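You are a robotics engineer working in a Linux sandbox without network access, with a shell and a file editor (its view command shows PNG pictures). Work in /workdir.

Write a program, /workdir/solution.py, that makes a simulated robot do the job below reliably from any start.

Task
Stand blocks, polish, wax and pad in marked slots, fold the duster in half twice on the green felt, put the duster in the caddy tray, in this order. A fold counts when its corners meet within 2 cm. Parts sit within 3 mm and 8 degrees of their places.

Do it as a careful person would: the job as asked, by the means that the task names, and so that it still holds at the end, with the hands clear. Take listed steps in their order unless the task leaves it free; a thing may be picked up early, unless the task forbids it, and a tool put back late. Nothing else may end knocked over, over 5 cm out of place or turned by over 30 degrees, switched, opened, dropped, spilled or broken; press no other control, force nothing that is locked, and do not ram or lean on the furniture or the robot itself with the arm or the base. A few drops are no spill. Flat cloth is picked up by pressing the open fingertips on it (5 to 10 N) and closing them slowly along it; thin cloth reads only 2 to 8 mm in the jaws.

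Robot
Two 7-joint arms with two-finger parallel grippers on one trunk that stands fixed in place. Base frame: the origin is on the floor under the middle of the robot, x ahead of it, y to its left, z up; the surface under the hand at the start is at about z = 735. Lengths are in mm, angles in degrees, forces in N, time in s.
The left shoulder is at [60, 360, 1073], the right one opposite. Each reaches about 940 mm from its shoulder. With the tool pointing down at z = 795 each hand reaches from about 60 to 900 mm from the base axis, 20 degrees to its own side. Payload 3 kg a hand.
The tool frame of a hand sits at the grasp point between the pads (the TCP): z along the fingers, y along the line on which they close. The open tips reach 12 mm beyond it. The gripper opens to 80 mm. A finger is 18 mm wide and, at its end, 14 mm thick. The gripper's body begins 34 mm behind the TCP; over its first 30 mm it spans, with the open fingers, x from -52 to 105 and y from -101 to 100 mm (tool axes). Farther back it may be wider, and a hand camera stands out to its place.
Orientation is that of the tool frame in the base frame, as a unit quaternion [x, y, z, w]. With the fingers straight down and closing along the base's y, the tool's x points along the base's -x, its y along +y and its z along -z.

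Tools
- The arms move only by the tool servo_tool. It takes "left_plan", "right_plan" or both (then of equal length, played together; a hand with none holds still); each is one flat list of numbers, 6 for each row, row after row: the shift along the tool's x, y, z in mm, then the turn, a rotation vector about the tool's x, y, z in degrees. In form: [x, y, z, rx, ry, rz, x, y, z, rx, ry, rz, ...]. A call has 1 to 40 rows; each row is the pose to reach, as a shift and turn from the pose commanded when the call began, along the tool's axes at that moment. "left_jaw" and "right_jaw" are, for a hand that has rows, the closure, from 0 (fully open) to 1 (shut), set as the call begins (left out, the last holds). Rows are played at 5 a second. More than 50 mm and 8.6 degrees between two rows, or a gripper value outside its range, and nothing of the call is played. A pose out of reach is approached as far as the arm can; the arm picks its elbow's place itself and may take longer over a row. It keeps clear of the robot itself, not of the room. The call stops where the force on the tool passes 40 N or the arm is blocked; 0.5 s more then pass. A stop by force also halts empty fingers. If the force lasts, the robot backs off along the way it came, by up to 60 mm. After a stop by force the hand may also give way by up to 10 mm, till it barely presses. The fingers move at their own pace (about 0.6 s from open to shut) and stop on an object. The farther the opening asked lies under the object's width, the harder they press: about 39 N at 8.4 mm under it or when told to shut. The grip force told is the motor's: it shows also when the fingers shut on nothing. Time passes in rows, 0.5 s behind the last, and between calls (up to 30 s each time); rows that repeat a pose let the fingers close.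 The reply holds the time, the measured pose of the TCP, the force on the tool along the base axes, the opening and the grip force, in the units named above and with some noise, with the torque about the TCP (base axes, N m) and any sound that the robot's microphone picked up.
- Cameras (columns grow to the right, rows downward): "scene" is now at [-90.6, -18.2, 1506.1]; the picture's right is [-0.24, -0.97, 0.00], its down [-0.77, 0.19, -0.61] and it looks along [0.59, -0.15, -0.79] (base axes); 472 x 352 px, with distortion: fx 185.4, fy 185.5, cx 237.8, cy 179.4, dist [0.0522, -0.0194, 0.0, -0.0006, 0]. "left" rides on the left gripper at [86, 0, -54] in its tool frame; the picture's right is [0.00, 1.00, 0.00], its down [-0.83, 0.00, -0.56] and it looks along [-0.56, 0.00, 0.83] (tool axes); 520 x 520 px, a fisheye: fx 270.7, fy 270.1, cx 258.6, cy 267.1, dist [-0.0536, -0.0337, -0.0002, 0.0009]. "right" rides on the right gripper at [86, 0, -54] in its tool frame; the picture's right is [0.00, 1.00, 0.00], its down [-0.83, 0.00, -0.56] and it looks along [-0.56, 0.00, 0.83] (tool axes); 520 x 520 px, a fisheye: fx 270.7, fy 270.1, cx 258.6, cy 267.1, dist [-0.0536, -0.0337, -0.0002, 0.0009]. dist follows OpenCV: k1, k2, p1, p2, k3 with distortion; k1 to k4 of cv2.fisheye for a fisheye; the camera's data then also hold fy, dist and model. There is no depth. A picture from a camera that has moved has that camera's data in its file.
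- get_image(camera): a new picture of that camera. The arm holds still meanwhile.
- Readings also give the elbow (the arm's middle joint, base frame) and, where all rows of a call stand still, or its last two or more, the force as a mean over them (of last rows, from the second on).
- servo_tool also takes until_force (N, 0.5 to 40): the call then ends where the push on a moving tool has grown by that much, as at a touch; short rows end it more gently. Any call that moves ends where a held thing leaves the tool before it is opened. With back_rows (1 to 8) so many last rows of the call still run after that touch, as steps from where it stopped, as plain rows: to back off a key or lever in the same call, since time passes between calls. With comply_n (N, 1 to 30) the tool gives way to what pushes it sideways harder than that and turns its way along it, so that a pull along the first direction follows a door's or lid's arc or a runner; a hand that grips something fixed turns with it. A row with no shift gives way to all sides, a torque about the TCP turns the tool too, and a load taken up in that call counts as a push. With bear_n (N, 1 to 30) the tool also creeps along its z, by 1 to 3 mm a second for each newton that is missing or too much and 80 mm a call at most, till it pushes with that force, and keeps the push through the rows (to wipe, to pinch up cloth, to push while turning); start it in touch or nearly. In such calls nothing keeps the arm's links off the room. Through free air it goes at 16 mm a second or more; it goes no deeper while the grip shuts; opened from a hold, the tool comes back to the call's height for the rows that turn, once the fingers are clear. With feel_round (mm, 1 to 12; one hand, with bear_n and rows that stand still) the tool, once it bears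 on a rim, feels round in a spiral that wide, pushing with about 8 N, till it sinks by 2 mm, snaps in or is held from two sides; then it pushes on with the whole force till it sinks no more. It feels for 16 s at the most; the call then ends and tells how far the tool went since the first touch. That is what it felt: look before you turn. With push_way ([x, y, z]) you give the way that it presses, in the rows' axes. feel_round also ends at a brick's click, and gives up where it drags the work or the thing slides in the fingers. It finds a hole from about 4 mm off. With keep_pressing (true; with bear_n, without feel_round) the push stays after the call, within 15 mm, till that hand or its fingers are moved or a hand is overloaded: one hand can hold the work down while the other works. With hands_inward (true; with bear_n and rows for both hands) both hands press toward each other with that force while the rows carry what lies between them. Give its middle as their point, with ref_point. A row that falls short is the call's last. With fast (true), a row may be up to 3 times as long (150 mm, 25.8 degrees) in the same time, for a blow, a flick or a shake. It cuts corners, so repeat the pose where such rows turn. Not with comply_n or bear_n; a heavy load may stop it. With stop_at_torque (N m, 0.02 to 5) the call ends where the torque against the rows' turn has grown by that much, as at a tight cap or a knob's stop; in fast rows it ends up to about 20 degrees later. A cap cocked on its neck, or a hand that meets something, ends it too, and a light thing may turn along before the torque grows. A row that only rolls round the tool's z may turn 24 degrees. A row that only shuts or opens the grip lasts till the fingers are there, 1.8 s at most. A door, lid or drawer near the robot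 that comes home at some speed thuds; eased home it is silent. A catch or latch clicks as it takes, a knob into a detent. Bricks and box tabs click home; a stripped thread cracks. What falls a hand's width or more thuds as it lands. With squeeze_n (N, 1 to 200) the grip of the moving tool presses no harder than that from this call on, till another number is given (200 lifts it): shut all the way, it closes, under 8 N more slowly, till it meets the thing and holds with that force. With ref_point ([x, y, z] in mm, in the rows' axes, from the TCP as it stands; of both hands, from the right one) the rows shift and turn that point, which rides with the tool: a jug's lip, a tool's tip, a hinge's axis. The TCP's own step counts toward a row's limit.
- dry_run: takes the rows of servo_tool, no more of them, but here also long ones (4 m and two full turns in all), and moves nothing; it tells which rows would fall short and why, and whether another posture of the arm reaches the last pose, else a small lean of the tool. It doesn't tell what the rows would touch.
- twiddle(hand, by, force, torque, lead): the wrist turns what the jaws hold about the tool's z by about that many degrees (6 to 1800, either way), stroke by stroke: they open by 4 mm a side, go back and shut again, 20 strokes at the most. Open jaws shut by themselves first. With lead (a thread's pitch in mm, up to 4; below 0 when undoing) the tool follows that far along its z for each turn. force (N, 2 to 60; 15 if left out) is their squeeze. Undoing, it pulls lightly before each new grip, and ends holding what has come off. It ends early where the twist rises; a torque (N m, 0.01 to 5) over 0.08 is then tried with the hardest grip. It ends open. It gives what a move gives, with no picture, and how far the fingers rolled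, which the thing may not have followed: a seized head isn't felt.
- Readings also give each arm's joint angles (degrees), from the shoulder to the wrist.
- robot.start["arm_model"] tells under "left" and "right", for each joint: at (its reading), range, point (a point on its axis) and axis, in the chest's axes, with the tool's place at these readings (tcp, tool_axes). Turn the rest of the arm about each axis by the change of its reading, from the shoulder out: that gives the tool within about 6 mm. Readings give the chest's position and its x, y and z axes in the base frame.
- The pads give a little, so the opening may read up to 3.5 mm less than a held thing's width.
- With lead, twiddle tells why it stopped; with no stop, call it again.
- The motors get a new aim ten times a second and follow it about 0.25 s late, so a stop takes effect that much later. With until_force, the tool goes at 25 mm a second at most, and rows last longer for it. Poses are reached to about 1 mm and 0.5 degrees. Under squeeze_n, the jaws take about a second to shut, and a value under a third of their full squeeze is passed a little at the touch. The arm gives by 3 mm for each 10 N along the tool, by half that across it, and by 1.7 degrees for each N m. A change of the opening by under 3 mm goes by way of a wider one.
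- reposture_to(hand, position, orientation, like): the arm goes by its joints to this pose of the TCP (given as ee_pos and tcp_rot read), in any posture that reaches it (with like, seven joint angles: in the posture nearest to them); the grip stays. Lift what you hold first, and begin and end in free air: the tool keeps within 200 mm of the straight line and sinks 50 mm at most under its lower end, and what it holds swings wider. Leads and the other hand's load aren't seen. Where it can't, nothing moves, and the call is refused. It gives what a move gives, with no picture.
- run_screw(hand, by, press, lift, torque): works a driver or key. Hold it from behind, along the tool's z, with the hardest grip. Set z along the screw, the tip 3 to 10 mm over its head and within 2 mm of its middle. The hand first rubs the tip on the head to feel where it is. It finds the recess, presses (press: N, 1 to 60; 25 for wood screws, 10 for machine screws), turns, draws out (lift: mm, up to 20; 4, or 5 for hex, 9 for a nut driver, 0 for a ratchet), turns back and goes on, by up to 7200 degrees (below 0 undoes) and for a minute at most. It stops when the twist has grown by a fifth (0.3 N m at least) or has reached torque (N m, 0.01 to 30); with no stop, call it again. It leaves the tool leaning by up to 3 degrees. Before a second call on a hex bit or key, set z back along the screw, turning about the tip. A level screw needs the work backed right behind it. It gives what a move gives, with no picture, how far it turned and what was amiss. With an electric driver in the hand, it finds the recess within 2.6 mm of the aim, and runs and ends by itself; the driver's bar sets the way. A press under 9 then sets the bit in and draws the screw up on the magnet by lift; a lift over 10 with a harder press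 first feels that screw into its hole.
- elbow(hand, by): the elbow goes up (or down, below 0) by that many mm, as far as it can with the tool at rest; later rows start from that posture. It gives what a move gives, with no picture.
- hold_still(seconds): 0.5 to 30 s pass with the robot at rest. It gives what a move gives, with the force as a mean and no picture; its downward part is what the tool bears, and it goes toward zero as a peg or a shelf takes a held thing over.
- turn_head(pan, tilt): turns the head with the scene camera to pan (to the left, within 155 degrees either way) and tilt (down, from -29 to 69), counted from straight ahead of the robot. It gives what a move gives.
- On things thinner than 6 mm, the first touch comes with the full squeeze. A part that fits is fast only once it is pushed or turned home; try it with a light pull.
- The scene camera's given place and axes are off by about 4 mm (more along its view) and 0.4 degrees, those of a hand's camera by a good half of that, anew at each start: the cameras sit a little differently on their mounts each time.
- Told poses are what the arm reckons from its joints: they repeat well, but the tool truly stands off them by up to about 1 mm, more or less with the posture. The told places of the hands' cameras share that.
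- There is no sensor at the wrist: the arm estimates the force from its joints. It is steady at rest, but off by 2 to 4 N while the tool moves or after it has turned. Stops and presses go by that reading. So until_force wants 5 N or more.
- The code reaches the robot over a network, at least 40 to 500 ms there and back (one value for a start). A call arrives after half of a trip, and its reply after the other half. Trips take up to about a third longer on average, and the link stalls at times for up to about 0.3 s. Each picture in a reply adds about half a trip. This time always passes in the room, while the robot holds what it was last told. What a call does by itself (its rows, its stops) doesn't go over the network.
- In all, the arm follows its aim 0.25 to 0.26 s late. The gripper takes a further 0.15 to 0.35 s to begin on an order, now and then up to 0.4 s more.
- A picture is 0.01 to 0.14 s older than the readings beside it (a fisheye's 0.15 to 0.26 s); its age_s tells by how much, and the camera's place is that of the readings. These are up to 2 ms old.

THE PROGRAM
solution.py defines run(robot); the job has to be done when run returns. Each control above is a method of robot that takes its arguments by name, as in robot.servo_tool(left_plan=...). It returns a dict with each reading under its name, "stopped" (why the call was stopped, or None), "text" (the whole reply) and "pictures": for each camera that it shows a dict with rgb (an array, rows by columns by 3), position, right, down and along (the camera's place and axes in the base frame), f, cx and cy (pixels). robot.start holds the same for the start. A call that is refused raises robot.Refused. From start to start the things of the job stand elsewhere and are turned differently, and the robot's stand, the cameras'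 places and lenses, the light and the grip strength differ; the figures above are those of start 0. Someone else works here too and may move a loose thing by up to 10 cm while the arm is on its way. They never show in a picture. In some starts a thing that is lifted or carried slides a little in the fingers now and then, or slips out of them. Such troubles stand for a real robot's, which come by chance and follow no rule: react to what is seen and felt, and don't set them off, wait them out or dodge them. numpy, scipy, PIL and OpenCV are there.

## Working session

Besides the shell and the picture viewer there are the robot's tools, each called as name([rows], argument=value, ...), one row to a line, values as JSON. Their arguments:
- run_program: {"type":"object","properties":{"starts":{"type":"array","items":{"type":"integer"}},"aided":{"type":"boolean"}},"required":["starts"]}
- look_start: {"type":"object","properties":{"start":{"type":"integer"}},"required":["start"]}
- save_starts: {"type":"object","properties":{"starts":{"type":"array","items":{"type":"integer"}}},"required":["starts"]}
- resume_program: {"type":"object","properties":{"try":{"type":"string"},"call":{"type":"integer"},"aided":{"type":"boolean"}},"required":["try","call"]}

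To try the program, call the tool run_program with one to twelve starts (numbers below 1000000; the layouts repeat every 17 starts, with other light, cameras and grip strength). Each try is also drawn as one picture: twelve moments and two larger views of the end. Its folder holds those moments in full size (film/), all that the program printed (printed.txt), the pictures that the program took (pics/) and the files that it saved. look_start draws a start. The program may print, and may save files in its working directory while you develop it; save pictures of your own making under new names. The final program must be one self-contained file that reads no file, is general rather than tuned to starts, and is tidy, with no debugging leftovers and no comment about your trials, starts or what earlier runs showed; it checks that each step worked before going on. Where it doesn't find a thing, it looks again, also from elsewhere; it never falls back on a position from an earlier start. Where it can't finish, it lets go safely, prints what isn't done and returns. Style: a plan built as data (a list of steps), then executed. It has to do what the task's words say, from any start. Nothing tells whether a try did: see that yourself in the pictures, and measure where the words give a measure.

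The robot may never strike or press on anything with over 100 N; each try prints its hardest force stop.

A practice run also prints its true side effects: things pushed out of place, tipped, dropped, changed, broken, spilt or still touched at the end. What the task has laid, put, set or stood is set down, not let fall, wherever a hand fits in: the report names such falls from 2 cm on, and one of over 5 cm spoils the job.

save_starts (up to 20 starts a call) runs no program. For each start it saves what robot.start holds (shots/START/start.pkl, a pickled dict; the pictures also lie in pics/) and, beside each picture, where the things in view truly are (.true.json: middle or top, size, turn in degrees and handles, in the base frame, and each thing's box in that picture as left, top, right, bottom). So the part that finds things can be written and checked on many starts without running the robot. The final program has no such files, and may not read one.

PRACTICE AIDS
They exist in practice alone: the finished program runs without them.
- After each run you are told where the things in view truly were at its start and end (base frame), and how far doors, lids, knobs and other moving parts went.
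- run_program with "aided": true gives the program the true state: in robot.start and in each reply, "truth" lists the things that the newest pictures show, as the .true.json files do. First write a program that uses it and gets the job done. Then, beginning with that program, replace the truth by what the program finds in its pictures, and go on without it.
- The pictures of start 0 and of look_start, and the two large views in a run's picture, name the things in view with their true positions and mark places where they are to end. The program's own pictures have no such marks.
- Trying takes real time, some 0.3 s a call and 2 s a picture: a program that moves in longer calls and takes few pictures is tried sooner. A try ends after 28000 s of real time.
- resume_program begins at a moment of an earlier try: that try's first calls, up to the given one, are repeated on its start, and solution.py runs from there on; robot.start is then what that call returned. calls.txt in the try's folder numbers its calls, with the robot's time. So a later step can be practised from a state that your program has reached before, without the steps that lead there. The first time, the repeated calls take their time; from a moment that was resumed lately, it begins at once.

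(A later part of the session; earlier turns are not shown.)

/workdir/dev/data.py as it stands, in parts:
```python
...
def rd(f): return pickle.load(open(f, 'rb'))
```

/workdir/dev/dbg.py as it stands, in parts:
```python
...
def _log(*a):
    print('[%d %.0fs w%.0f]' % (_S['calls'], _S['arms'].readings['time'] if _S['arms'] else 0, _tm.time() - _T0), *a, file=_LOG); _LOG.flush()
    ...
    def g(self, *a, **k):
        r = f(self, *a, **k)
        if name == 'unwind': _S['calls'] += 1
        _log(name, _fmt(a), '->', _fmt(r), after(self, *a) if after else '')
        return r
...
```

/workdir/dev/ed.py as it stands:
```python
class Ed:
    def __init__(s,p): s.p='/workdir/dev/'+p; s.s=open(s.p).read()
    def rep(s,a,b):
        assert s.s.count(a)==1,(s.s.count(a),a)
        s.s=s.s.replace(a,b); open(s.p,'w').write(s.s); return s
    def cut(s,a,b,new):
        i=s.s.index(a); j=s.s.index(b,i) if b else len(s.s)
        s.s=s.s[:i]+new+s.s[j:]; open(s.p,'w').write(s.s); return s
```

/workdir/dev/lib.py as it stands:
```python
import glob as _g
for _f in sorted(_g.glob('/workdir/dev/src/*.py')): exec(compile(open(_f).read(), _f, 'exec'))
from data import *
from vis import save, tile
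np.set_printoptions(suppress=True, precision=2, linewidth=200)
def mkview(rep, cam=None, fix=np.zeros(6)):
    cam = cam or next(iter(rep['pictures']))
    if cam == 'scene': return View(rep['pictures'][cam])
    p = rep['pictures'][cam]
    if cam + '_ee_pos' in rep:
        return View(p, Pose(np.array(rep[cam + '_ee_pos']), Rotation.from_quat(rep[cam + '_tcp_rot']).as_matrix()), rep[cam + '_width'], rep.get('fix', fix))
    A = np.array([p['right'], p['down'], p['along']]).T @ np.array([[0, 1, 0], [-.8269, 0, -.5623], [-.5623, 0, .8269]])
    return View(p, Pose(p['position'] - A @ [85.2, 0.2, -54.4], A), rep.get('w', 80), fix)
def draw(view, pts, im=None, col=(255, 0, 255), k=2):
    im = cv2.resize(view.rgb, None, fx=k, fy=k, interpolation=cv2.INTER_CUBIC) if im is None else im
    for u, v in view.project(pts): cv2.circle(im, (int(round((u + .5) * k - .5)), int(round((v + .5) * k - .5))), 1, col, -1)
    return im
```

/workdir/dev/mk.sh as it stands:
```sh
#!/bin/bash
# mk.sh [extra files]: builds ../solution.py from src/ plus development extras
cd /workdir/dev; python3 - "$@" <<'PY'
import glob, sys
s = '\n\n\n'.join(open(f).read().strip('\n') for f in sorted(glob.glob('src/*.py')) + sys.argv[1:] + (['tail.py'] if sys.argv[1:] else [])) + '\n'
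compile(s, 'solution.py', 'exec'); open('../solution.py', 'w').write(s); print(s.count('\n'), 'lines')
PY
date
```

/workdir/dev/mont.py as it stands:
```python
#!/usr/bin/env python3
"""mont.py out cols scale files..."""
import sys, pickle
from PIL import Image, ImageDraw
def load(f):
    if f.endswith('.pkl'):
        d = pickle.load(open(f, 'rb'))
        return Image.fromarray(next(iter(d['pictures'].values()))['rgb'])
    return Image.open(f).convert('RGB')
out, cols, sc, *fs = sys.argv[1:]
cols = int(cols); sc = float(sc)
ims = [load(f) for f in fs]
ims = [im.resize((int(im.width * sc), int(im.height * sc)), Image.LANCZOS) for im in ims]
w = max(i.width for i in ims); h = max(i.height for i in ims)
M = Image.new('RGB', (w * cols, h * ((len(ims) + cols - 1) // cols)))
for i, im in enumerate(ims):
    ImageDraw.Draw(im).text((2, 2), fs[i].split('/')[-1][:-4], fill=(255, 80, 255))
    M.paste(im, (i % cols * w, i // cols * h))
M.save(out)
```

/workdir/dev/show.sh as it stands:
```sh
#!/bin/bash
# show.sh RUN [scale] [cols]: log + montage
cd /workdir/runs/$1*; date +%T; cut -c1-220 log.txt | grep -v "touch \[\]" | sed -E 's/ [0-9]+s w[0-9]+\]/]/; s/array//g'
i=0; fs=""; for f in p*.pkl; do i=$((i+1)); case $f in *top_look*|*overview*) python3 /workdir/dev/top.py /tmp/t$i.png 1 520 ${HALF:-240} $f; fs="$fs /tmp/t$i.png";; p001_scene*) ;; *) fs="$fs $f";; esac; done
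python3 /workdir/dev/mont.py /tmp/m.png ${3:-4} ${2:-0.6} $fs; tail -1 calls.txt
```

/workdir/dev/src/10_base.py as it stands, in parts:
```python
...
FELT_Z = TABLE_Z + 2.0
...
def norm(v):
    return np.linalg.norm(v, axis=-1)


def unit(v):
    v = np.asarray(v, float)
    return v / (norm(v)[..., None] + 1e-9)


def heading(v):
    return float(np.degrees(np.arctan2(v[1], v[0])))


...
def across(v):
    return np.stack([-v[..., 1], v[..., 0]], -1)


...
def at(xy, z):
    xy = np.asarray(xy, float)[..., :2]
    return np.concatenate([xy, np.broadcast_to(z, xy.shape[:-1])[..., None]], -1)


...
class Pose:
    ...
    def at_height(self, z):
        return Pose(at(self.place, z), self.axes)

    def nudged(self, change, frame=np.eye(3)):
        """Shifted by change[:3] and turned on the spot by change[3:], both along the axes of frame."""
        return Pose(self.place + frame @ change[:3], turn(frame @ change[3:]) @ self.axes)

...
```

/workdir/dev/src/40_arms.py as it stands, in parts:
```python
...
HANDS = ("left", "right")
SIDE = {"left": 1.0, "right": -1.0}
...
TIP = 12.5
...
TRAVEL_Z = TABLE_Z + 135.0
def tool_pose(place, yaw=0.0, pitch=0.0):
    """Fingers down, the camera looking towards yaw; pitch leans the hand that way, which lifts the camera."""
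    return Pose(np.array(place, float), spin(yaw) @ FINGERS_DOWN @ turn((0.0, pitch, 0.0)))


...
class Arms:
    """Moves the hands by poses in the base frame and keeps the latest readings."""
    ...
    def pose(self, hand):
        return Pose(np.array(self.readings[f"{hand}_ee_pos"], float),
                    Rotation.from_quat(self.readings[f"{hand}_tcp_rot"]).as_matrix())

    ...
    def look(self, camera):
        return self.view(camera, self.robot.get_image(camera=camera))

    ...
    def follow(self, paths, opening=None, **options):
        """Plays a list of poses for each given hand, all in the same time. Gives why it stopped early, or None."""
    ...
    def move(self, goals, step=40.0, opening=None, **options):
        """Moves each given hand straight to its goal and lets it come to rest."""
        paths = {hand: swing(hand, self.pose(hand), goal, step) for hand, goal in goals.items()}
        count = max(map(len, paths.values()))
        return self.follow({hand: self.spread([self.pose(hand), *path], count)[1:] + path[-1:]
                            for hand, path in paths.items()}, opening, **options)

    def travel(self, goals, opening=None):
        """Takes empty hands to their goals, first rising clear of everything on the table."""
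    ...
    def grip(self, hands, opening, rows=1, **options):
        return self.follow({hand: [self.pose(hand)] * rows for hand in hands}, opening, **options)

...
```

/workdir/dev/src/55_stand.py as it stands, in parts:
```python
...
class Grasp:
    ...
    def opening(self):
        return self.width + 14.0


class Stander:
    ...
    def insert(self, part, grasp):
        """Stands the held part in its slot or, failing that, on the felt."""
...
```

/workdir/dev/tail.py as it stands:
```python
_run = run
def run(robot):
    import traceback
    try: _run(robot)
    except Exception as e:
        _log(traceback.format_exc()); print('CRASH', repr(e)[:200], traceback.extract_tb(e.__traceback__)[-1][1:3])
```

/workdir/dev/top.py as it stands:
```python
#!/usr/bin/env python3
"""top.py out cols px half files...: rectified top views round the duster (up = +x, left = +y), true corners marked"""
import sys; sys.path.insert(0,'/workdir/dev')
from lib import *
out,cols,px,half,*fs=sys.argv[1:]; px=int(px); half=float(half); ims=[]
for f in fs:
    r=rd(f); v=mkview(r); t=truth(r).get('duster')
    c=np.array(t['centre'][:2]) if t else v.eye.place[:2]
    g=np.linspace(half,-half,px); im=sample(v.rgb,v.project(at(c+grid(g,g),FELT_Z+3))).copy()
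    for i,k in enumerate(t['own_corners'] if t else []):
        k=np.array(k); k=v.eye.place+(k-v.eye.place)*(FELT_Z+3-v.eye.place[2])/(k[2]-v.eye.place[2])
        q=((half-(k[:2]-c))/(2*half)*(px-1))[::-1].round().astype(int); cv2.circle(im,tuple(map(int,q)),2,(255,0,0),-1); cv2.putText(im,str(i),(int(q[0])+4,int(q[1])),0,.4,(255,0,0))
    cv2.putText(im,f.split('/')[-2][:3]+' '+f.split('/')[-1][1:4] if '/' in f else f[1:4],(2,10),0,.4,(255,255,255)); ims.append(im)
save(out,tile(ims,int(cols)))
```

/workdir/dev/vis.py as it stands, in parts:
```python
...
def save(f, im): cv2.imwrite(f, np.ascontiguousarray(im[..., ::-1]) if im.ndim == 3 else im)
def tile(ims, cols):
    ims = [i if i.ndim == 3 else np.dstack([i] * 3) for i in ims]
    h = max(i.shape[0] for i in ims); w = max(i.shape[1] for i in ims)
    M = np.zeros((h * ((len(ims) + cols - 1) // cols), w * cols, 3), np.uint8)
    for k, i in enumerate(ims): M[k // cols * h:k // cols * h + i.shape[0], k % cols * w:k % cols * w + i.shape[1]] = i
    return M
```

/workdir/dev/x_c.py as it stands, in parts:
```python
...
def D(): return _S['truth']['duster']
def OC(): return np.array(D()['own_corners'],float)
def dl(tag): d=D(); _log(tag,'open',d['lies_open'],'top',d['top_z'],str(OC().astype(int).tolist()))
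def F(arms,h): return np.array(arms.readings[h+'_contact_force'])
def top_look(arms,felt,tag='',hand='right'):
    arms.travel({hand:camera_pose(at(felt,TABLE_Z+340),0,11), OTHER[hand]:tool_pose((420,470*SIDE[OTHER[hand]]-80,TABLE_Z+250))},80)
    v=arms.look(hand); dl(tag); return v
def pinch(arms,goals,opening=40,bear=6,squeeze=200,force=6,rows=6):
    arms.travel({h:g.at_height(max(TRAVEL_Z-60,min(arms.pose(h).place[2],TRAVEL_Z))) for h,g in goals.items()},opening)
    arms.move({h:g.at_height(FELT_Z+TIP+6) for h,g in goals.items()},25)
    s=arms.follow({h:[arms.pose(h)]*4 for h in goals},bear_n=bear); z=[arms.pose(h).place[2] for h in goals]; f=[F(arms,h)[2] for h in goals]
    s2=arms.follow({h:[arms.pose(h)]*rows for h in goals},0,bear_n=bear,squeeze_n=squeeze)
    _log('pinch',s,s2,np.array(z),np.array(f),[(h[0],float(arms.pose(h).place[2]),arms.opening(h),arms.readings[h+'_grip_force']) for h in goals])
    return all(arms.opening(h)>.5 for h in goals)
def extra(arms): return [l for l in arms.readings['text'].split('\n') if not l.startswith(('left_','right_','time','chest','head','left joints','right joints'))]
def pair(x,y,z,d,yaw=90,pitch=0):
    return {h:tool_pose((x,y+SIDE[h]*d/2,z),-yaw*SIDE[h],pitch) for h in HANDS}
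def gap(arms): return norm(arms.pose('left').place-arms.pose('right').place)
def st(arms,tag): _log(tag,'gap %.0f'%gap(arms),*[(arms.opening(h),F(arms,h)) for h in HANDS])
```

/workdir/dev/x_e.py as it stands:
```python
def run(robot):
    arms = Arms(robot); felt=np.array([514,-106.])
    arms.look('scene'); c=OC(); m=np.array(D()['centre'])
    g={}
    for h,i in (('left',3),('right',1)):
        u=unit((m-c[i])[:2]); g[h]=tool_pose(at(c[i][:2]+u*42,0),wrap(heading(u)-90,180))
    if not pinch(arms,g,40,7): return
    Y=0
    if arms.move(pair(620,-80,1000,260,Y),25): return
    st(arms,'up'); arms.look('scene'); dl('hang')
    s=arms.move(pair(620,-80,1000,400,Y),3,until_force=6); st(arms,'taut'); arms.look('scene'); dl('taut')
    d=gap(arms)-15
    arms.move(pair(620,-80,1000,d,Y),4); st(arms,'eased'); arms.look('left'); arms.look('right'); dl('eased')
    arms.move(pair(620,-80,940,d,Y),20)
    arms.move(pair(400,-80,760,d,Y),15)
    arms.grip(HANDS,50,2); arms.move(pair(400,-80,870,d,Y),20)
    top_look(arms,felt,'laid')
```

resume_program(try="014_start1", call=224, aided=true)

```text
start 1: the program ran to its end; ended at 466 s after 5 calls; force stops 0; side effects: duster is still touched; picture: runs/018_start1/film.png
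truly, at the start (base frame, mm): purple sanding block middle [453.0, 259.0, 765.0], turned 79.0 degrees; red sanding block middle [464.0, 142.0, 765.0], turned 8.0 degrees; orange sanding block middle [413.0, -77.0, 767.0], turned -95.0 degrees; green sanding block middle [396.0, 45.0, 767.0], turned -146.0 degrees; blue sanding block middle [422.0, -21.0, 767.0], turned 113.0 degrees; polish bottle middle [375.0, 228.0, 782.0], turned 15.0 degrees; wax tin middle [539.0, 147.0, 762.0], turned 169.0 degrees; buffing pad middle [395.0, 139.0, 773.0], turned -69.0 degrees; duster middle [753.0, 128.0, 753.0], its own corners [[717.0, 229.0, 738.0], [801.0, 218.0, 747.0], [753.0, 29.0, 736.0], [654.0, 111.0, 736.0]], 25% lying open; green felt top [514.0, -106.0, 737.0], turned 90.0 degrees; caddy tray top [626.0, -436.0, 741.0], turned -90.0 degrees; finishing caddy middle [542.0, -436.0, 752.0], turned -90.0 degrees
truly, at the end (base frame, mm): purple sanding block middle [392.0, -342.0, 773.0], turned 90.0 degrees; red sanding block middle [392.0, -389.0, 773.0], turned -90.0 degrees; orange sanding block middle [392.0, -436.0, 773.0], turned -90.0 degrees; green sanding block middle [392.0, -483.0, 773.0], turned -90.0 degrees; blue sanding block middle [392.0, -530.0, 773.0], turned 90.0 degrees; polish bottle middle [471.0, -358.0, 790.0], turned 12.0 degrees; wax tin middle [471.0, -436.0, 770.0], turned 169.0 degrees; buffing pad middle [472.0, -514.0, 781.0], turned -77.0 degrees; duster middle [525.0, -47.0, 744.0], its own corners [[469.0, -58.0, 738.0], [587.0, -208.0, 738.0], [441.0, -87.0, 738.0], [485.0, 144.0, 736.0]], 42% lying open; green felt top [514.0, -106.0, 737.0], turned 90.0 degrees; caddy tray top [626.0, -436.0, 741.0], turned -90.0 degrees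; finishing caddy middle [542.0, -436.0, 752.0], turned -90.0 degrees
```

```bash
/workdir/dev/show.sh 018 0.7 3
```

```text
23:07:29
[5] pinch None None [750.5 752.6] [8.  4.2] [('l', 748.9, 0.0, 27.3), ('r', 751.2, 1.2, 37.1)]
229 466.1 s servo_toolTraceback (most recent call last):
  File "/workdir/dev/mont.py", line 14, in <module>
    w = max(i.width for i in ims); h = max(i.height for i in ims)
ValueError: max() iterable argument is empty
```

View /tmp/m.png

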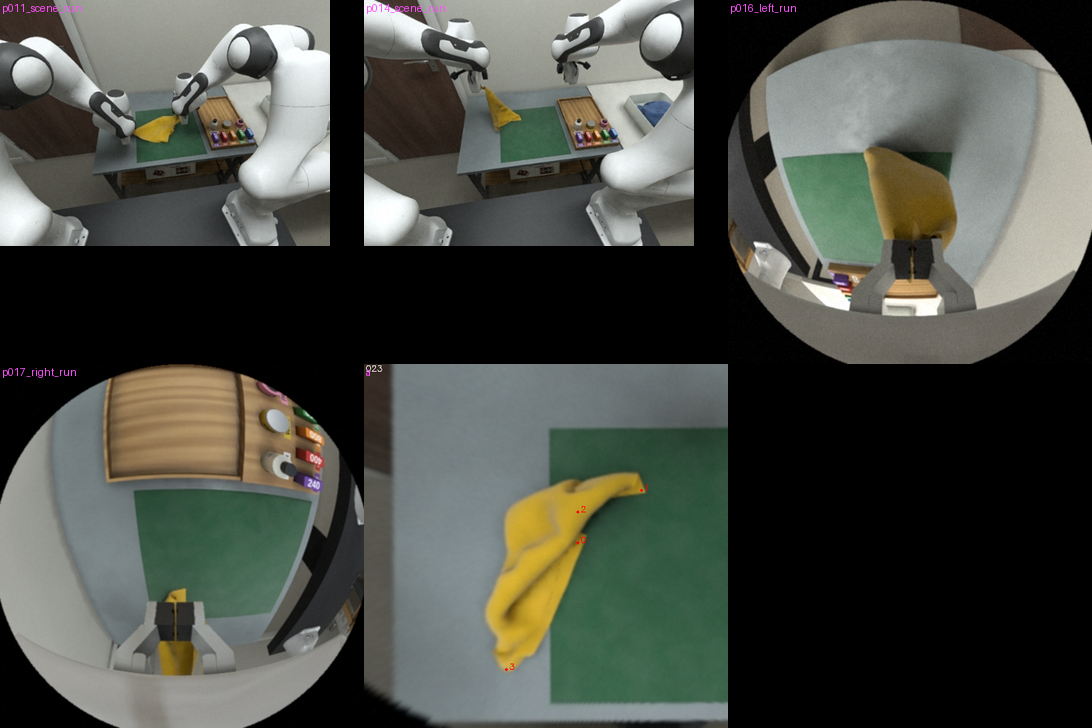

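```bash
cd /workdir/dev; python3 - <<'E'
from ed import Ed
Ed('x_c.py').cut("def pinch(","def extra",'''def pinch1(arms,goals,opening=40,bear=7,slow=5,rows=8):
    arms.move({h:g.at_height(FELT_Z+TIP+30) for h,g in goals.items()},30,opening)
    arms.move({h:g.at_height(FELT_Z+TIP+4) for h,g in goals.items()},15)
    s=arms.follow({h:[arms.pose(h)]*4 for h in goals},bear_n=bear); z=[arms.pose(h).place[2] for h in goals]; f=[F(arms,h)[2] for h in goals]
    t=arms.readings['time']
    s2=arms.follow({h:[arms.pose(h)]*rows for h in goals},0,bear_n=bear,squeeze_n=slow)
    a=[(h[0],float(arms.pose(h).place[2]),arms.opening(h),arms.readings[h+'_grip_force']) for h in goals]; t=arms.readings['time']-t
    arms.grip(list(goals),0,1,squeeze_n=200)
    _log('pinch',opening,s,s2,np.array(z),np.array(f),'%.1fs'%t,a,[(arms.opening(h),arms.readings[h+'_grip_force']) for h in goals])
def pinch(arms,goals,opening=40,**k):
    arms.travel({h:g.at_height(TRAVEL_Z) for h,g in goals.items()},opening)
    for i in range(3):
        pinch1(arms,goals,opening+15*i,**k)
        goals={h:g.nudged(np.r_[0,0,0,0,0,-45*SIDE[h]]) for h,g in goals.items() if arms.opening(h)<.5}
        if not goals: return True
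''')
E
./mk.sh dbg.py x_c.py x_e.py; rm /tmp/m.png
```

```text
1541 lines
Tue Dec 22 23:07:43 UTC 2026
```

resume_program(try="014_start1", call=224, aided=true)

```text
start 1: the program ran to its end; ended at 457 s after 1 calls; force stops 0; side effects: none; picture: runs/019_start1/film.png
truly, at the start (base frame, mm): purple sanding block middle [453.0, 259.0, 765.0], turned 79.0 degrees; red sanding block middle [464.0, 142.0, 765.0], turned 8.0 degrees; orange sanding block middle [413.0, -77.0, 767.0], turned -95.0 degrees; green sanding block middle [396.0, 45.0, 767.0], turned -146.0 degrees; blue sanding block middle [422.0, -21.0, 767.0], turned 113.0 degrees; polish bottle middle [375.0, 228.0, 782.0], turned 15.0 degrees; wax tin middle [539.0, 147.0, 762.0], turned 169.0 degrees; buffing pad middle [395.0, 139.0, 773.0], turned -69.0 degrees; duster middle [753.0, 128.0, 753.0], its own corners [[717.0, 229.0, 738.0], [801.0, 218.0, 747.0], [753.0, 29.0, 736.0], [654.0, 111.0, 736.0]], 25% lying open; green felt top [514.0, -106.0, 737.0], turned 90.0 degrees; caddy tray top [626.0, -436.0, 741.0], turned -90.0 degrees; finishing caddy middle [542.0, -436.0, 752.0], turned -90.0 degrees
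truly, at the end (base frame, mm): purple sanding block middle [392.0, -342.0, 773.0], turned 90.0 degrees; red sanding block middle [392.0, -389.0, 773.0], turned -90.0 degrees; orange sanding block middle [392.0, -436.0, 773.0], turned -90.0 degrees; green sanding block middle [392.0, -483.0, 773.0], turned -90.0 degrees; blue sanding block middle [392.0, -530.0, 773.0], turned 90.0 degrees; polish bottle middle [471.0, -358.0, 790.0], turned 12.0 degrees; wax tin middle [471.0, -436.0, 770.0], turned 169.0 degrees; buffing pad middle [472.0, -514.0, 781.0], turned -77.0 degrees; duster middle [526.0, -51.0, 748.0], its own corners [[471.0, -59.0, 738.0], [589.0, -209.0, 738.0], [448.0, -99.0, 738.0], [480.0, 142.0, 739.0]], 42% lying open; green felt top [514.0, -106.0, 737.0], turned 90.0 degrees; caddy tray top [626.0, -436.0, 741.0], turned -90.0 degrees; finishing caddy middle [542.0, -436.0, 752.0], turned -90.0 degrees
CRASH TypeError('pinch() takes from 2 to 3 positional arguments but 4 were given') (1523, 'run')
```

```bash
/workdir/dev/show.sh 019 0.7 3
```

```text
23:08:13
[1] Traceback (most recent call last):
  File "solution.py", line 1539, in run
    try: _run(robot)
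         ~~~~^^^^^^^
  File "solution.py", line 1523, in run
    if not pinch(arms,g,40,7): return
           ~~~~~^^^^^^^^^^^^^
TypeError: pinch() takes from 2 to 3 positional arguments but 4 were given

225 456.2 s get_imageTraceback (most recent call last):
  File "/workdir/dev/mont.py", line 14, in <module>
    w = max(i.width for i in ims); h = max(i.height for i in ims)
ValueError: max() iterable argument is empty
```

View /tmp/m.png

```text
The path /tmp/m.png does not exist. Please provide a valid path.
```

```bash
cd /workdir/dev; sed -i 's/pinch(arms,g,40,7)/pinch(arms,g,40)/' x_e.py; ./mk.sh dbg.py x_c.py x_e.py
```

```text
1541 lines
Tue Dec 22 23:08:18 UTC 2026
```

resume_program(try="014_start1", call=224, aided=true)

```text
start 1: the program ran to its end; ended at 498 s after 20 calls; force stops 0; side effects: none; picture: runs/020_start1/film.png
truly, at the start (base frame, mm): purple sanding block middle [453.0, 259.0, 765.0], turned 79.0 degrees; red sanding block middle [464.0, 142.0, 765.0], turned 8.0 degrees; orange sanding block middle [413.0, -77.0, 767.0], turned -95.0 degrees; green sanding block middle [396.0, 45.0, 767.0], turned -146.0 degrees; blue sanding block middle [422.0, -21.0, 767.0], turned 113.0 degrees; polish bottle middle [375.0, 228.0, 782.0], turned 15.0 degrees; wax tin middle [539.0, 147.0, 762.0], turned 169.0 degrees; buffing pad middle [395.0, 139.0, 773.0], turned -69.0 degrees; duster middle [753.0, 128.0, 753.0], its own corners [[717.0, 229.0, 738.0], [801.0, 218.0, 747.0], [753.0, 29.0, 736.0], [654.0, 111.0, 736.0]], 25% lying open; green felt top [514.0, -106.0, 737.0], turned 90.0 degrees; caddy tray top [626.0, -436.0, 741.0], turned -90.0 degrees; finishing caddy middle [542.0, -436.0, 752.0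], turned -90.0 degrees
truly, at the end (base frame, mm): purple sanding block middle [392.0, -342.0, 773.0], turned 90.0 degrees; red sanding block middle [392.0, -389.0, 773.0], turned -90.0 degrees; orange sanding block middle [392.0, -436.0, 773.0], turned -90.0 degrees; green sanding block middle [392.0, -483.0, 773.0], turned -90.0 degrees; blue sanding block middle [392.0, -530.0, 773.0], turned 90.0 degrees; polish bottle middle [471.0, -358.0, 790.0], turned 12.0 degrees; wax tin middle [471.0, -436.0, 770.0], turned 169.0 degrees; buffing pad middle [472.0, -514.0, 781.0], turned -77.0 degrees; duster middle [478.0, -83.0, 740.0], its own corners [[660.0, -72.0, 738.0], [464.0, -284.0, 740.0], [480.0, -100.0, 738.0], [452.0, 95.0, 736.0]], 77% lying open; green felt top [514.0, -106.0, 737.0], turned 90.0 degrees; caddy tray top [626.0, -436.0, 741.0], turned -90.0 degrees; finishing caddy middle [542.0, -436.0, 752.0], turned -90.0 degrees
```

```bash
/workdir/dev/show.sh 020 0.7 3
```

```text
23:10:23
[7] pinch 40 None None [750.6 751.3] [7.5 5.2] 6.2s [('l', 749.0, 1.6, 6.2), ('r', 750.8, 1.8, 12.1)] [(1.2, 37.2), (1.8, 12.4)]
[8] up gap 261 (1.2, ([ 0. , -0.2, -3.2])) (1.8, ([ 2.2, -4.5,  3. ]))
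[9] hang open 0.21 top 1003.0 [[647, -75, 738], [612, -270, 947], [629, -103, 848], [600, 95, 948]]
[10] taut gap 310 (1.2, ([-0.4, -2.8,  0.2])) (1.8, ([-0.7,  4.1, -0.3]))
[11] taut open 0.31 top 1003.0 [[663, -75, 765], [620, -280, 932], [581, -97, 899], [612, 96, 928]]
[12] eased gap 295 (1.2, ([-0.3, -0.8,  0.1])) (1.8, ([-0.3,  2.4, -0.7]))
[14] eased open 0.28 top 1005.0 [[658, -73, 756], [614, -276, 937], [598, -100, 888], [612, 94, 935]]
[20] laid open 0.77 top 758.0 [[660, -72, 738], [464, -284, 740], [480, -100, 738], [452, 95, 736]]
244 497.6 s get_image
```

View /tmp/m.png

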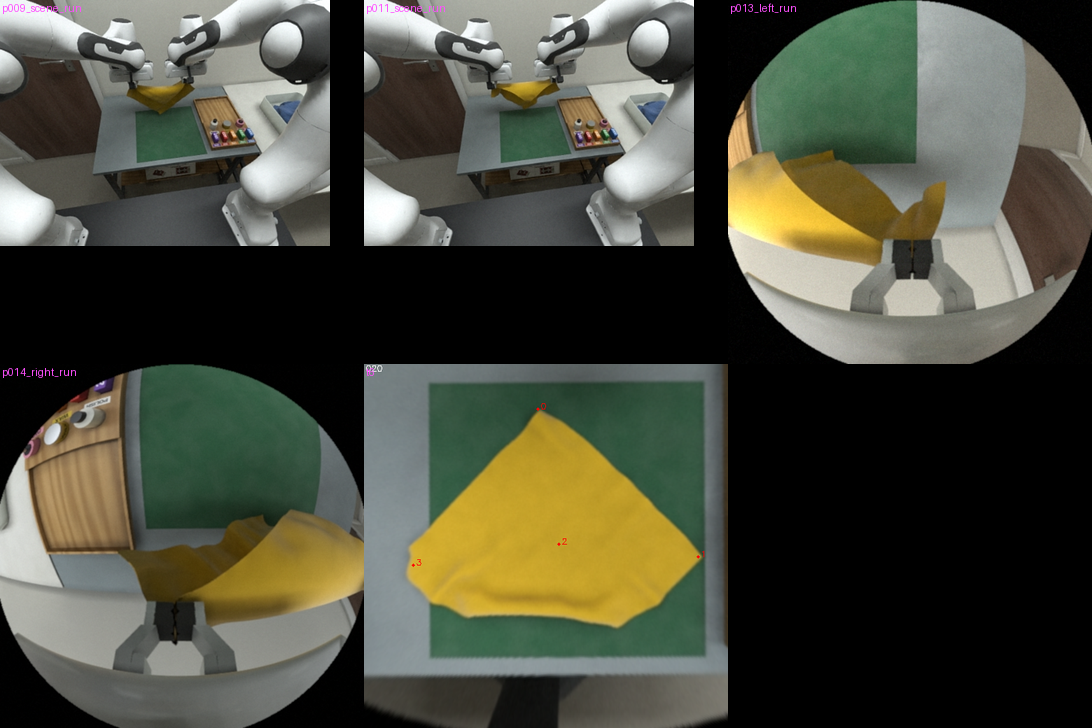

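```bash
cd /workdir/dev; cat > x_e.py <<'E'
def run(robot):
    arms = Arms(robot); felt=np.array([514,-106.])
    arms.look('scene'); c=OC()[:,:2]; m=np.array(D()['centre'])[:2]
    e=unit(c[1]-c[0]); n=across(e); n*=np.sign(n@(m-c[0]))
    g={'left':tool_pose(at(c[0]+14*e+28*n,0),heading(e)),'right':tool_pose(at(c[1]-14*e+28*n,0),heading(-e))}
    if not pinch(arms,g,34): return
    Y=90
    if arms.move(pair(660,-106,1050,220,Y),25): return
    st(arms,'up'); 
    s=arms.move(pair(660,-106,1050,400,Y),3,until_force=5); st(arms,'taut')
    d=gap(arms)-8
    arms.move(pair(660,-106,1050,d,Y),4); st(arms,'eased'); arms.look('scene'); arms.look('left'); arms.look('right'); dl('eased')
    arms.move(pair(640,-106,1010,d,Y),20)
    arms.move(pair(390,-106,756,d,Y),15)
    arms.grip(HANDS,40,2); arms.move(pair(390,-106,870,d,Y),20)
    top_look(arms,felt,'laid')
E
./mk.sh dbg.py x_c.py x_e.py
```

```text
1540 lines
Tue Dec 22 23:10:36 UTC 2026
```

resume_program(try="020_start1", call=244, aided=true)

```text
start 1: the program ran to its end; ended at 563 s after 29 calls; force stops 4, the hardest at 40 N; side effects: none; picture: runs/021_start1/film.png
truly, at the start (base frame, mm): purple sanding block middle [453.0, 259.0, 765.0], turned 79.0 degrees; red sanding block middle [464.0, 142.0, 765.0], turned 8.0 degrees; orange sanding block middle [413.0, -77.0, 767.0], turned -95.0 degrees; green sanding block middle [396.0, 45.0, 767.0], turned -146.0 degrees; blue sanding block middle [422.0, -21.0, 767.0], turned 113.0 degrees; polish bottle middle [375.0, 228.0, 782.0], turned 15.0 degrees; wax tin middle [539.0, 147.0, 762.0], turned 169.0 degrees; buffing pad middle [395.0, 139.0, 773.0], turned -69.0 degrees; duster middle [753.0, 128.0, 753.0],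 its own corners [[717.0, 229.0, 738.0], [801.0, 218.0, 747.0], [753.0, 29.0, 736.0], [654.0, 111.0, 736.0]], 25% lying open; green felt top [514.0, -106.0, 737.0], turned 90.0 degrees; caddy tray top [626.0, -436.0, 741.0], turned -90.0 degrees; finishing caddy middle [542.0, -436.0, 752.0], turned -90.0 degrees
truly, at the end (base frame, mm): purple sanding block middle [443.0, -326.0, 773.0], turned 84.0 degrees; red sanding block middle [438.0, -373.0, 773.0], turned -96.0 degrees; orange sanding block middle [432.0, -420.0, 773.0], turned -96.0 degrees; green sanding block middle [427.0, -466.0, 773.0], turned -97.0 degrees; blue sanding block middle [422.0, -512.0, 773.0], turned 84.0 degrees; polish bottle middle [519.0, -350.0, 790.0], turned 3.0 degrees; wax tin middle [511.0, -428.0, 770.0], turned 162.0 degrees; buffing pad middle [503.0, -506.0, 781.0], turned -84.0 degrees; duster middle [480.0, -111.0, 741.0], its own corners [[398.0, 22.0, 739.0], [408.0, -253.0, 744.0], [572.0, -264.0, 741.0], [629.0, 19.0, 746.0]], 72% lying open; green felt top [514.0, -106.0, 737.0], turned 90.0 degrees; caddy tray top [665.0, -445.0, 741.0], turned -96.0 degrees; finishing caddy middle [582.0, -436.0, 752.0], turned -96.0 degrees
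```

```bash
/workdir/dev/show.sh 021 0.7 4
```

```text
23:15:01
[5]    stop: stopped in row 4 (right hand): the force on the tool passed its limit at 40 N (the readings are from after the stop) [] (([630.1, -63.4, 750.9]), 34.2) (([ 453.3, -255. ,  751.7]), 34.0)
[6]    stop: stopped in row 1 (right hand): the force on the tool passed its limit at 40 N (the readings are from after the stop) [] (([630.6, -63.9, 750.7]), 16.8) (([ 453.8, -254.7,  750.9]), 16.8)
[7] pinch 34 stopped in row 4 (right hand): the force on the tool passed its limit at 40 N (the readings are from after the stop); the commanded pose is now the measured one stopped in row 1 (right hand): the f
[9]    stop: stopped in row 3 (right hand): the force on the tool passed its limit at 40 N (the readings are from after the stop) [] (([ 453.1, -255.1,  770.8]), 49.4)
[12] pinch 49 None None [767.9] [4.7] 5.7s [('r', 766.2, 0.0, 2.4)] [(0.0, 2.6)]
[13]    stop: stopped in row 3 (right hand): the force on the tool passed its limit at 40 N (the readings are from after the stop) [] (([ 450.6, -255.1,  768.6]), 46.8)
[17] pinch 64 None None [750.6] [6.1] 5.1s [('r', 750.2, 2.4, 5.3)] [(2.0, 36.9)]
[18] up gap 221 (1.8, ([-0.6, -2.7,  2.7])) (2.0, ([-1.6,  3.3, -6.2]))
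[19] taut gap 241 (1.8, ([-0.9, -2.9,  0. ])) (2.0, ([-0.5,  3.2,  1.3]))
[20] eased gap 235 (1.8, ([-1.8, -0.4,  0.8])) (2.0, ([-0.4, -0.3,  1.9]))
[23] eased open 0.15 top 1051.0 [[673, 24, 1037], [668, -254, 1040], [693, -232, 839], [676, 13, 786]]
[29] laid open 0.72 top 766.0 [[398, 22, 739], [408, -253, 744], [572, -264, 741], [629, 19, 746]]
273 562.9 s get_image
```

View /tmp/m.png

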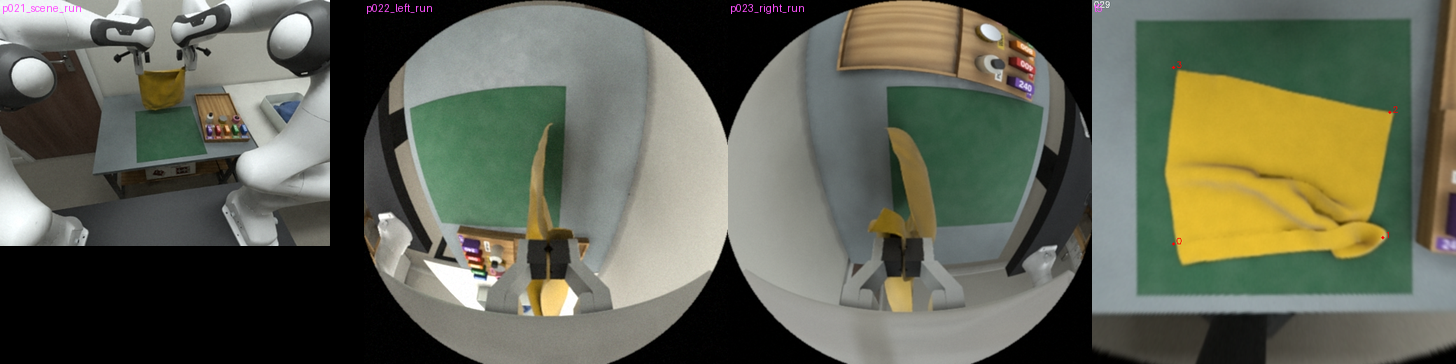

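```bash
cd /workdir/dev; cat >> x_c.py <<'E'
def gaps():
    c=OC(); _log('dist',{'%d%d'%(i,j):int(norm(c[i]-c[j])) for i in range(4) for j in range(i)})
E
cat > x_e.py <<'E'
def run(robot):
    arms = Arms(robot); felt=np.array([514,-106.]); y=-70
    arms.look('scene'); c=OC()[:,:2]; m=np.array(D()['centre'])[:2]
    a,b=c[3],c[0]
    e=unit(b-a); n=across(e); n*=np.sign(n@(m-a))
    g={'left':tool_pose(at(a+14*e+18*n,0),heading(e)),'right':tool_pose(at(b-14*e+28*n,0),heading(-e))}
    if not pinch(arms,g,34): return
    Y=90
    if arms.move(pair(380,y,1050,220,Y),25): return
    s=arms.move(pair(380,y,1050,400,Y),3,until_force=5); st(arms,'taut')
    d=gap(arms)-6
    arms.move(pair(380,y,1050,d,Y),4); arms.look('scene'); dl('eased')
    arms.move(pair(400,y,1000,d,Y),20)
    arms.move(pair(650,y,756,d,Y),15)
    arms.grip(HANDS,34,2); arms.move(pair(650,y,870,d,Y),20)
    top_look(arms,felt,'laid'); gaps()
    if D()['lies_open']<.93: return
    c=OC()[:,:2]; a=(c[3]+c[2])/2; b=(c[0]+c[1])/2; e=unit(b-a)
    g={'left':tool_pose(at(a+16*e,0),heading(e)),'right':tool_pose(at(b-16*e,0),heading(-e))}
    if not pinch(arms,g,34): return
    d=gap(arms); x=(a[0]+b[0])/2
    arms.move(pair(x,y,900,d),15); arms.look('left'); dl('hung')
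    arms.move(pair(460,y,890,d),15)
    arms.move(pair(500,y,860,d),15)
    arms.move(pair(610,y,756,d),15)
    arms.grip(HANDS,34,2); arms.move(pair(610,y,870,d,Y),20)
    top_look(arms,felt,'fold'); gaps()
E
./mk.sh dbg.py x_c.py x_e.py
```

```text
1553 lines
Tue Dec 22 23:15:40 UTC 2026
```

resume_program(try="020_start1", call=244, aided=true)

```text
start 1: the program ran to its end; ended at 543 s after 18 calls; force stops 0; side effects: none; picture: runs/022_start1/film.png
truly, at the start (base frame, mm): purple sanding block middle [453.0, 259.0, 765.0], turned 79.0 degrees; red sanding block middle [464.0, 142.0, 765.0], turned 8.0 degrees; orange sanding block middle [413.0, -77.0, 767.0], turned -95.0 degrees; green sanding block middle [396.0, 45.0, 767.0], turned -146.0 degrees; blue sanding block middle [422.0, -21.0, 767.0], turned 113.0 degrees; polish bottle middle [375.0, 228.0, 782.0], turned 15.0 degrees; wax tin middle [539.0, 147.0, 762.0], turned 169.0 degrees; buffing pad middle [395.0, 139.0, 773.0], turned -69.0 degrees; duster middle [753.0, 128.0, 753.0], its own corners [[717.0, 229.0, 738.0], [801.0, 218.0, 747.0], [753.0, 29.0, 736.0], [654.0, 111.0, 736.0]], 25% lying open; green felt top [514.0, -106.0, 737.0], turned 90.0 degrees; caddy tray top [626.0, -436.0, 741.0], turned -90.0 degrees; finishing caddy middle [542.0, -436.0, 752.0], turned -90.0 degrees
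truly, at the end (base frame, mm): purple sanding block middle [392.0, -342.0, 773.0], turned 90.0 degrees; red sanding block middle [392.0, -389.0, 773.0], turned -90.0 degrees; orange sanding block middle [392.0, -436.0, 773.0], turned -90.0 degrees; green sanding block middle [392.0, -483.0, 773.0], turned -90.0 degrees; blue sanding block middle [392.0, -530.0, 773.0], turned 90.0 degrees; polish bottle middle [471.0, -358.0, 790.0], turned 12.0 degrees; wax tin middle [471.0, -436.0, 770.0], turned 169.0 degrees; buffing pad middle [472.0, -514.0, 781.0], turned -77.0 degrees; duster middle [550.0, -60.0, 739.0], its own corners [[664.0, -194.0, 738.0], [402.0, -196.0, 742.0], [417.0, 87.0, 737.0], [644.0, 73.0, 749.0]], 87% lying open; green felt top [514.0, -106.0, 737.0], turned 90.0 degrees; caddy tray top [626.0, -436.0, 741.0], turned -90.0 degrees; finishing caddy middle [542.0, -436.0, 752.0], turned -90.0 degrees
```

```bash
/workdir/dev/show.sh 022 0.7 4
```

```text
23:17:52
[7] pinch 34 None None [750.5 750.4] [7.3 8.4] 5.4s [('l', 750.6, 2.2, 2.9), ('r', 750.5, 2.4, 4.7)] [(1.8, 37.1), (2.0, 36.7)]
[9] taut gap 246 (1.8, ([ 0.3, -2.5, -0.5])) (2.0, ([-0.8,  1.9,  0.7]))
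[11] eased open 0.08 top 1051.0 [[393, -208, 1039], [370, -189, 786], [390, 78, 804], [377, 71, 1019]]
[18] laid open 0.87 top 763.0 [[664, -194, 738], [402, -196, 742], [417, 87, 737], [644, 73, 749]]
[18] dist {'10': 262, '20': 374, '21': 283, '30': 267, '31': 361, '32': 227}
262 542.9 s get_image
```

View /tmp/m.png

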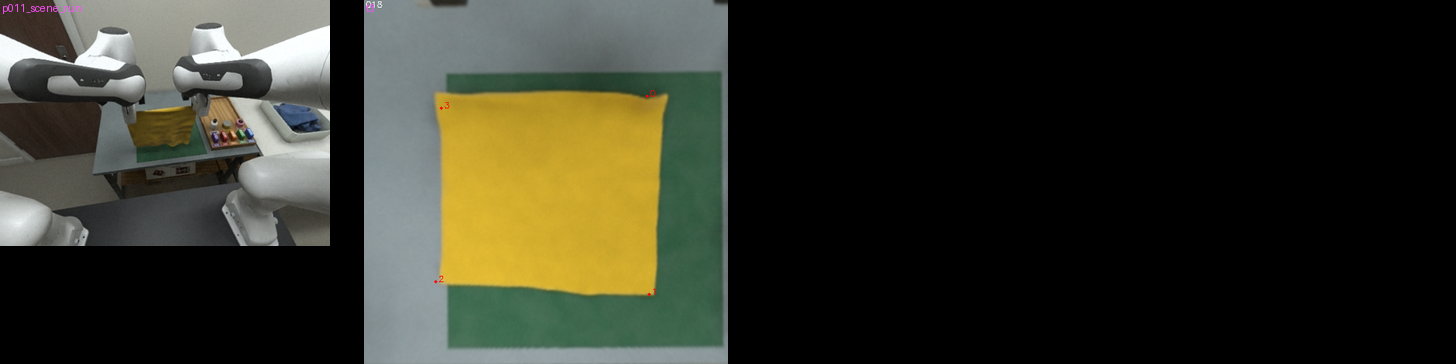

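```bash
cd /workdir/dev
cat > x_e.py <<'E'
def fold(arms,felt,a,b,x,y,tag,back=False):
    e=unit(b-a)
    g={'left':tool_pose(at(a+14*e,0),heading(e)),'right':tool_pose(at(b-14*e,0),heading(-e))}
    if not pinch(arms,g,34): return
    d=gap(arms)
    arms.move({h:arms.pose(h).at_height(900) for h in HANDS},15); arms.look('left'); dl('hung'); gaps()
    arms.move(pair(x-90,y,890,d),15)
    arms.move(pair(x-40,y,860,d),10); arms.look('left'); dl('graze')
    arms.move(pair(x+70,y,756,d),12); arms.look('left'); dl('down')
    arms.grip(HANDS,34,2); arms.move(pair(x+70,y,870,d),20)
    top_look(arms,felt,tag); gaps()
def run(robot):
    arms = Arms(robot); felt=np.array([514,-106.]); y=-80
    arms.look('scene'); c=OC()[:,:2]
    fold(arms,felt,np.array([413+143,81.]),np.array([402+143,-208.]),530,y,'fold1')
E
./mk.sh dbg.py x_c.py x_e.py
```

```text
1541 lines
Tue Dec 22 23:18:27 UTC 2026
```

resume_program(try="022_start1", call=262, aided=true)

```text
start 1: the program ran to its end; ended at 581 s after 18 calls; force stops 0; side effects: none; picture: runs/023_start1/film.png
truly, at the start (base frame, mm): purple sanding block middle [453.0, 259.0, 765.0], turned 79.0 degrees; red sanding block middle [464.0, 142.0, 765.0], turned 8.0 degrees; orange sanding block middle [413.0, -77.0, 767.0], turned -95.0 degrees; green sanding block middle [396.0, 45.0, 767.0], turned -146.0 degrees; blue sanding block middle [422.0, -21.0, 767.0], turned 113.0 degrees; polish bottle middle [375.0, 228.0, 782.0], turned 15.0 degrees; wax tin middle [539.0, 147.0, 762.0], turned 169.0 degrees; buffing pad middle [395.0, 139.0, 773.0], turned -69.0 degrees; duster middle [753.0, 128.0, 753.0], its own corners [[717.0, 229.0, 738.0], [801.0, 218.0, 747.0], [753.0, 29.0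, 736.0], [654.0, 111.0, 736.0]], 25% lying open; green felt top [514.0, -106.0, 737.0], turned 90.0 degrees; caddy tray top [626.0, -436.0, 741.0], turned -90.0 degrees; finishing caddy middle [542.0, -436.0, 752.0], turned -90.0 degrees
truly, at the end (base frame, mm): purple sanding block middle [392.0, -342.0, 773.0], turned 90.0 degrees; red sanding block middle [392.0, -389.0, 773.0], turned -90.0 degrees; orange sanding block middle [392.0, -436.0, 773.0], turned -90.0 degrees; green sanding block middle [392.0, -483.0, 773.0], turned -90.0 degrees; blue sanding block middle [392.0, -530.0, 773.0], turned 90.0 degrees; polish bottle middle [471.0, -358.0, 790.0], turned 12.0 degrees; wax tin middle [471.0, -436.0, 770.0], turned 169.0 degrees; buffing pad middle [472.0, -514.0, 781.0], turned -77.0 degrees; duster middle [525.0, -128.0, 746.0], its own corners [[490.0, -259.0, 740.0], [479.0, -250.0, 753.0], [430.0, 20.0, 738.0], [629.0, -69.0, 738.0]], 47% lying open; green felt top [514.0, -106.0, 737.0], turned 90.0 degrees; caddy tray top [626.0, -436.0, 741.0], turned -90.0 degrees; finishing caddy middle [542.0, -436.0, 752.0], turned -90.0 degrees
```

```bash
/workdir/dev/show.sh 023 0.7 4
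```

```text
23:22:00
[7] pinch 34 None None [750.3 750.6] [8.2 5.9] 5.1s [('l', 750.6, 11.8, 3.8), ('r', 750.7, 2.0, 19.6)] [(1.8, 1.8), (2.0, 20.0)]
[8]    stop: stopped in row 3 (left hand): the held thing left the tool ['stopped in row 3 (left hand): the held thing left the tool; the commanded pose is now the measured one'] (([554.8,  66.4, 768.9]), 
[9] hung open 0.8 top 767.0 [[658, -205, 738], [423, -204, 742], [428, 89, 736], [649, 67, 750]]
[9] dist {'10': 235, '20': 373, '21': 293, '30': 272, '31': 352, '32': 222}
[12] graze open 0.49 top 860.0 [[491, -253, 738], [434, -227, 738], [440, 47, 738], [629, -69, 738]]
[14] down open 0.45 top 769.0 [[490, -258, 740], [482, -250, 753], [430, 19, 738], [629, -69, 738]]
[18] fold1 open 0.47 top 769.0 [[490, -259, 740], [479, -250, 753], [430, 20, 738], [629, -69, 738]]
[18] dist {'10': 19, '20': 285, '21': 274, '30': 235, '31': 235, '32': 217}
280 580.8 s get_image
```

View /tmp/m.png

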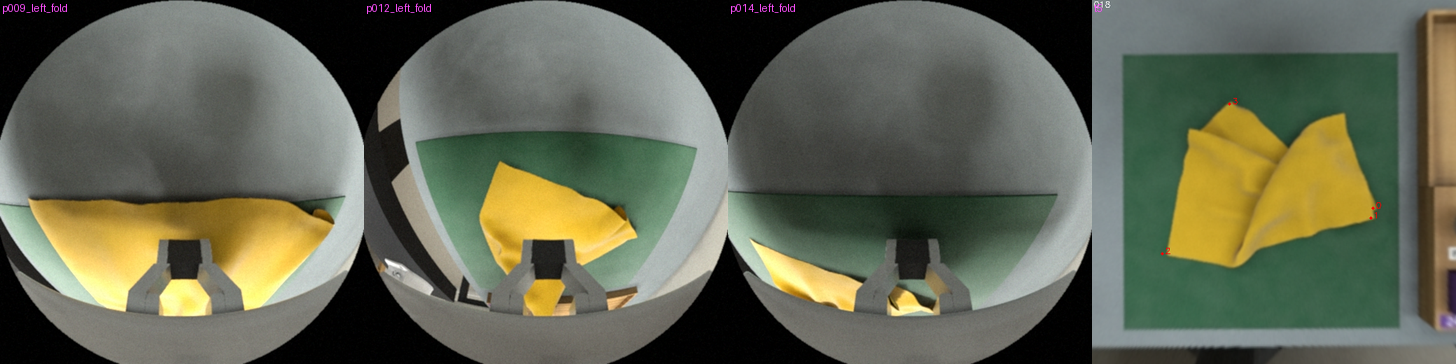

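```bash
cd /workdir/dev; cp x_e.py x_fold.py; cat > x_e.py <<'E'
def run(robot):
    arms = Arms(robot); felt=np.array([514,-106.]); y=-80
    W=lambda:' '.join('%4.1f/%2.0f'%(arms.opening(h),arms.readings[h+'_grip_force']) for h in HANDS)
    still=lambda n,o=None,**k: arms.follow({h:[arms.pose(h)]*n for h in HANDS},o,**k)
    for i in range(12):
        v='ABCD'[i%4]; x=520+7*i
        g={'left':tool_pose((x,64,0),-90),'right':tool_pose((x,-190,0),90)}
        if i==0: arms.travel({h:g[h].at_height(800) for h in g},34)
        arms.move({h:g[h].at_height(FELT_Z+TIP+3) for h in g},15,34,squeeze_n=200)
        still(3,bear_n=7); o=[]; t=arms.readings['time']
        if v=='A': still(5,0,bear_n=7)
        if v=='B': still(5,0,bear_n=7,squeeze_n=7); o.append(W()); still(3,0,squeeze_n=200)
        if v=='C': still(5,0,bear_n=7,squeeze_n=20)
        if v=='D':
            for w in (24,14,6): still(2,w,bear_n=7); o.append(W())
            still(3,0,bear_n=7)
        o.append(W()); t=arms.readings['time']-t; still(3); o.append(W())
        s=arms.move({h:g[h].at_height(FELT_Z+TIP+16) for h in g},8); o.append('up '+W())
        for h in HANDS: arms.look(h)
        _log(v,'%.1fs'%t,' | '.join(o))
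        arms.move({h:g[h].at_height(FELT_Z+TIP+2) for h in g},8); still(2,bear_n=5); still(3,60,bear_n=5,squeeze_n=200)
        arms.move({h:g[h].at_height(FELT_Z+TIP+25) for h in g},15)
    top_look(arms,felt,'end')
E
./mk.sh dbg.py x_c.py x_e.py
cat > jaws.py <<'E'
import sys; sys.path.insert(0,'/workdir/dev')
from lib import *
out,cols,*fs=sys.argv[1:]; ims=[]
for f in fs:
    im=mkview(rd(f)).rgb[280:420,190:330].copy(); cv2.putText(im,f.split('/')[-1][1:6],(2,10),0,.4,(255,0,0)); ims.append(im)
save(out,tile(ims,int(cols)))
E
```

```text
1549 lines
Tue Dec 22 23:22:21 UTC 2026
```

resume_program(try="022_start1", call=262, aided=true)

```text
start 1: the program ran to its end; ended at 804 s after 148 calls; force stops 0; side effects: none; picture: runs/024_start1/film.png
truly, at the start (base frame, mm): purple sanding block middle [453.0, 259.0, 765.0], turned 79.0 degrees; red sanding block middle [464.0, 142.0, 765.0], turned 8.0 degrees; orange sanding block middle [413.0, -77.0, 767.0], turned -95.0 degrees; green sanding block middle [396.0, 45.0, 767.0], turned -146.0 degrees; blue sanding block middle [422.0, -21.0, 767.0], turned 113.0 degrees; polish bottle middle [375.0, 228.0, 782.0], turned 15.0 degrees; wax tin middle [539.0, 147.0, 762.0], turned 169.0 degrees; buffing pad middle [395.0, 139.0, 773.0], turned -69.0 degrees; duster middle [753.0, 128.0, 753.0], its own corners [[717.0, 229.0, 738.0], [801.0, 218.0, 747.0], [753.0, 29.0, 736.0], [654.0, 111.0, 736.0]], 25% lying open; green felt top [514.0, -106.0, 737.0], turned 90.0 degrees; caddy tray top [626.0, -436.0, 741.0], turned -90.0 degrees; finishing caddy middle [542.0, -436.0, 752.0], turned -90.0 degrees
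truly, at the end (base frame, mm): purple sanding block middle [392.0, -342.0, 773.0], turned 90.0 degrees; red sanding block middle [392.0, -389.0, 773.0], turned -90.0 degrees; orange sanding block middle [392.0, -436.0, 773.0], turned -90.0 degrees; green sanding block middle [392.0, -483.0, 773.0], turned -90.0 degrees; blue sanding block middle [392.0, -530.0, 773.0], turned 90.0 degrees; polish bottle middle [471.0, -358.0, 790.0], turned 12.0 degrees; wax tin middle [471.0, -436.0, 770.0], turned 169.0 degrees; buffing pad middle [472.0, -514.0, 781.0], turned -77.0 degrees; duster middle [558.0, -59.0, 741.0], its own corners [[645.0, -234.0, 738.0], [416.0, -169.0, 740.0], [476.0, 116.0, 736.0], [651.0, 45.0, 751.0]], 76% lying open; green felt top [514.0, -106.0, 737.0], turned 90.0 degrees; caddy tray top [626.0, -436.0, 741.0], turned -90.0 degrees; finishing caddy middle [542.0, -436.0, 752.0], turned -90.0 degrees
```

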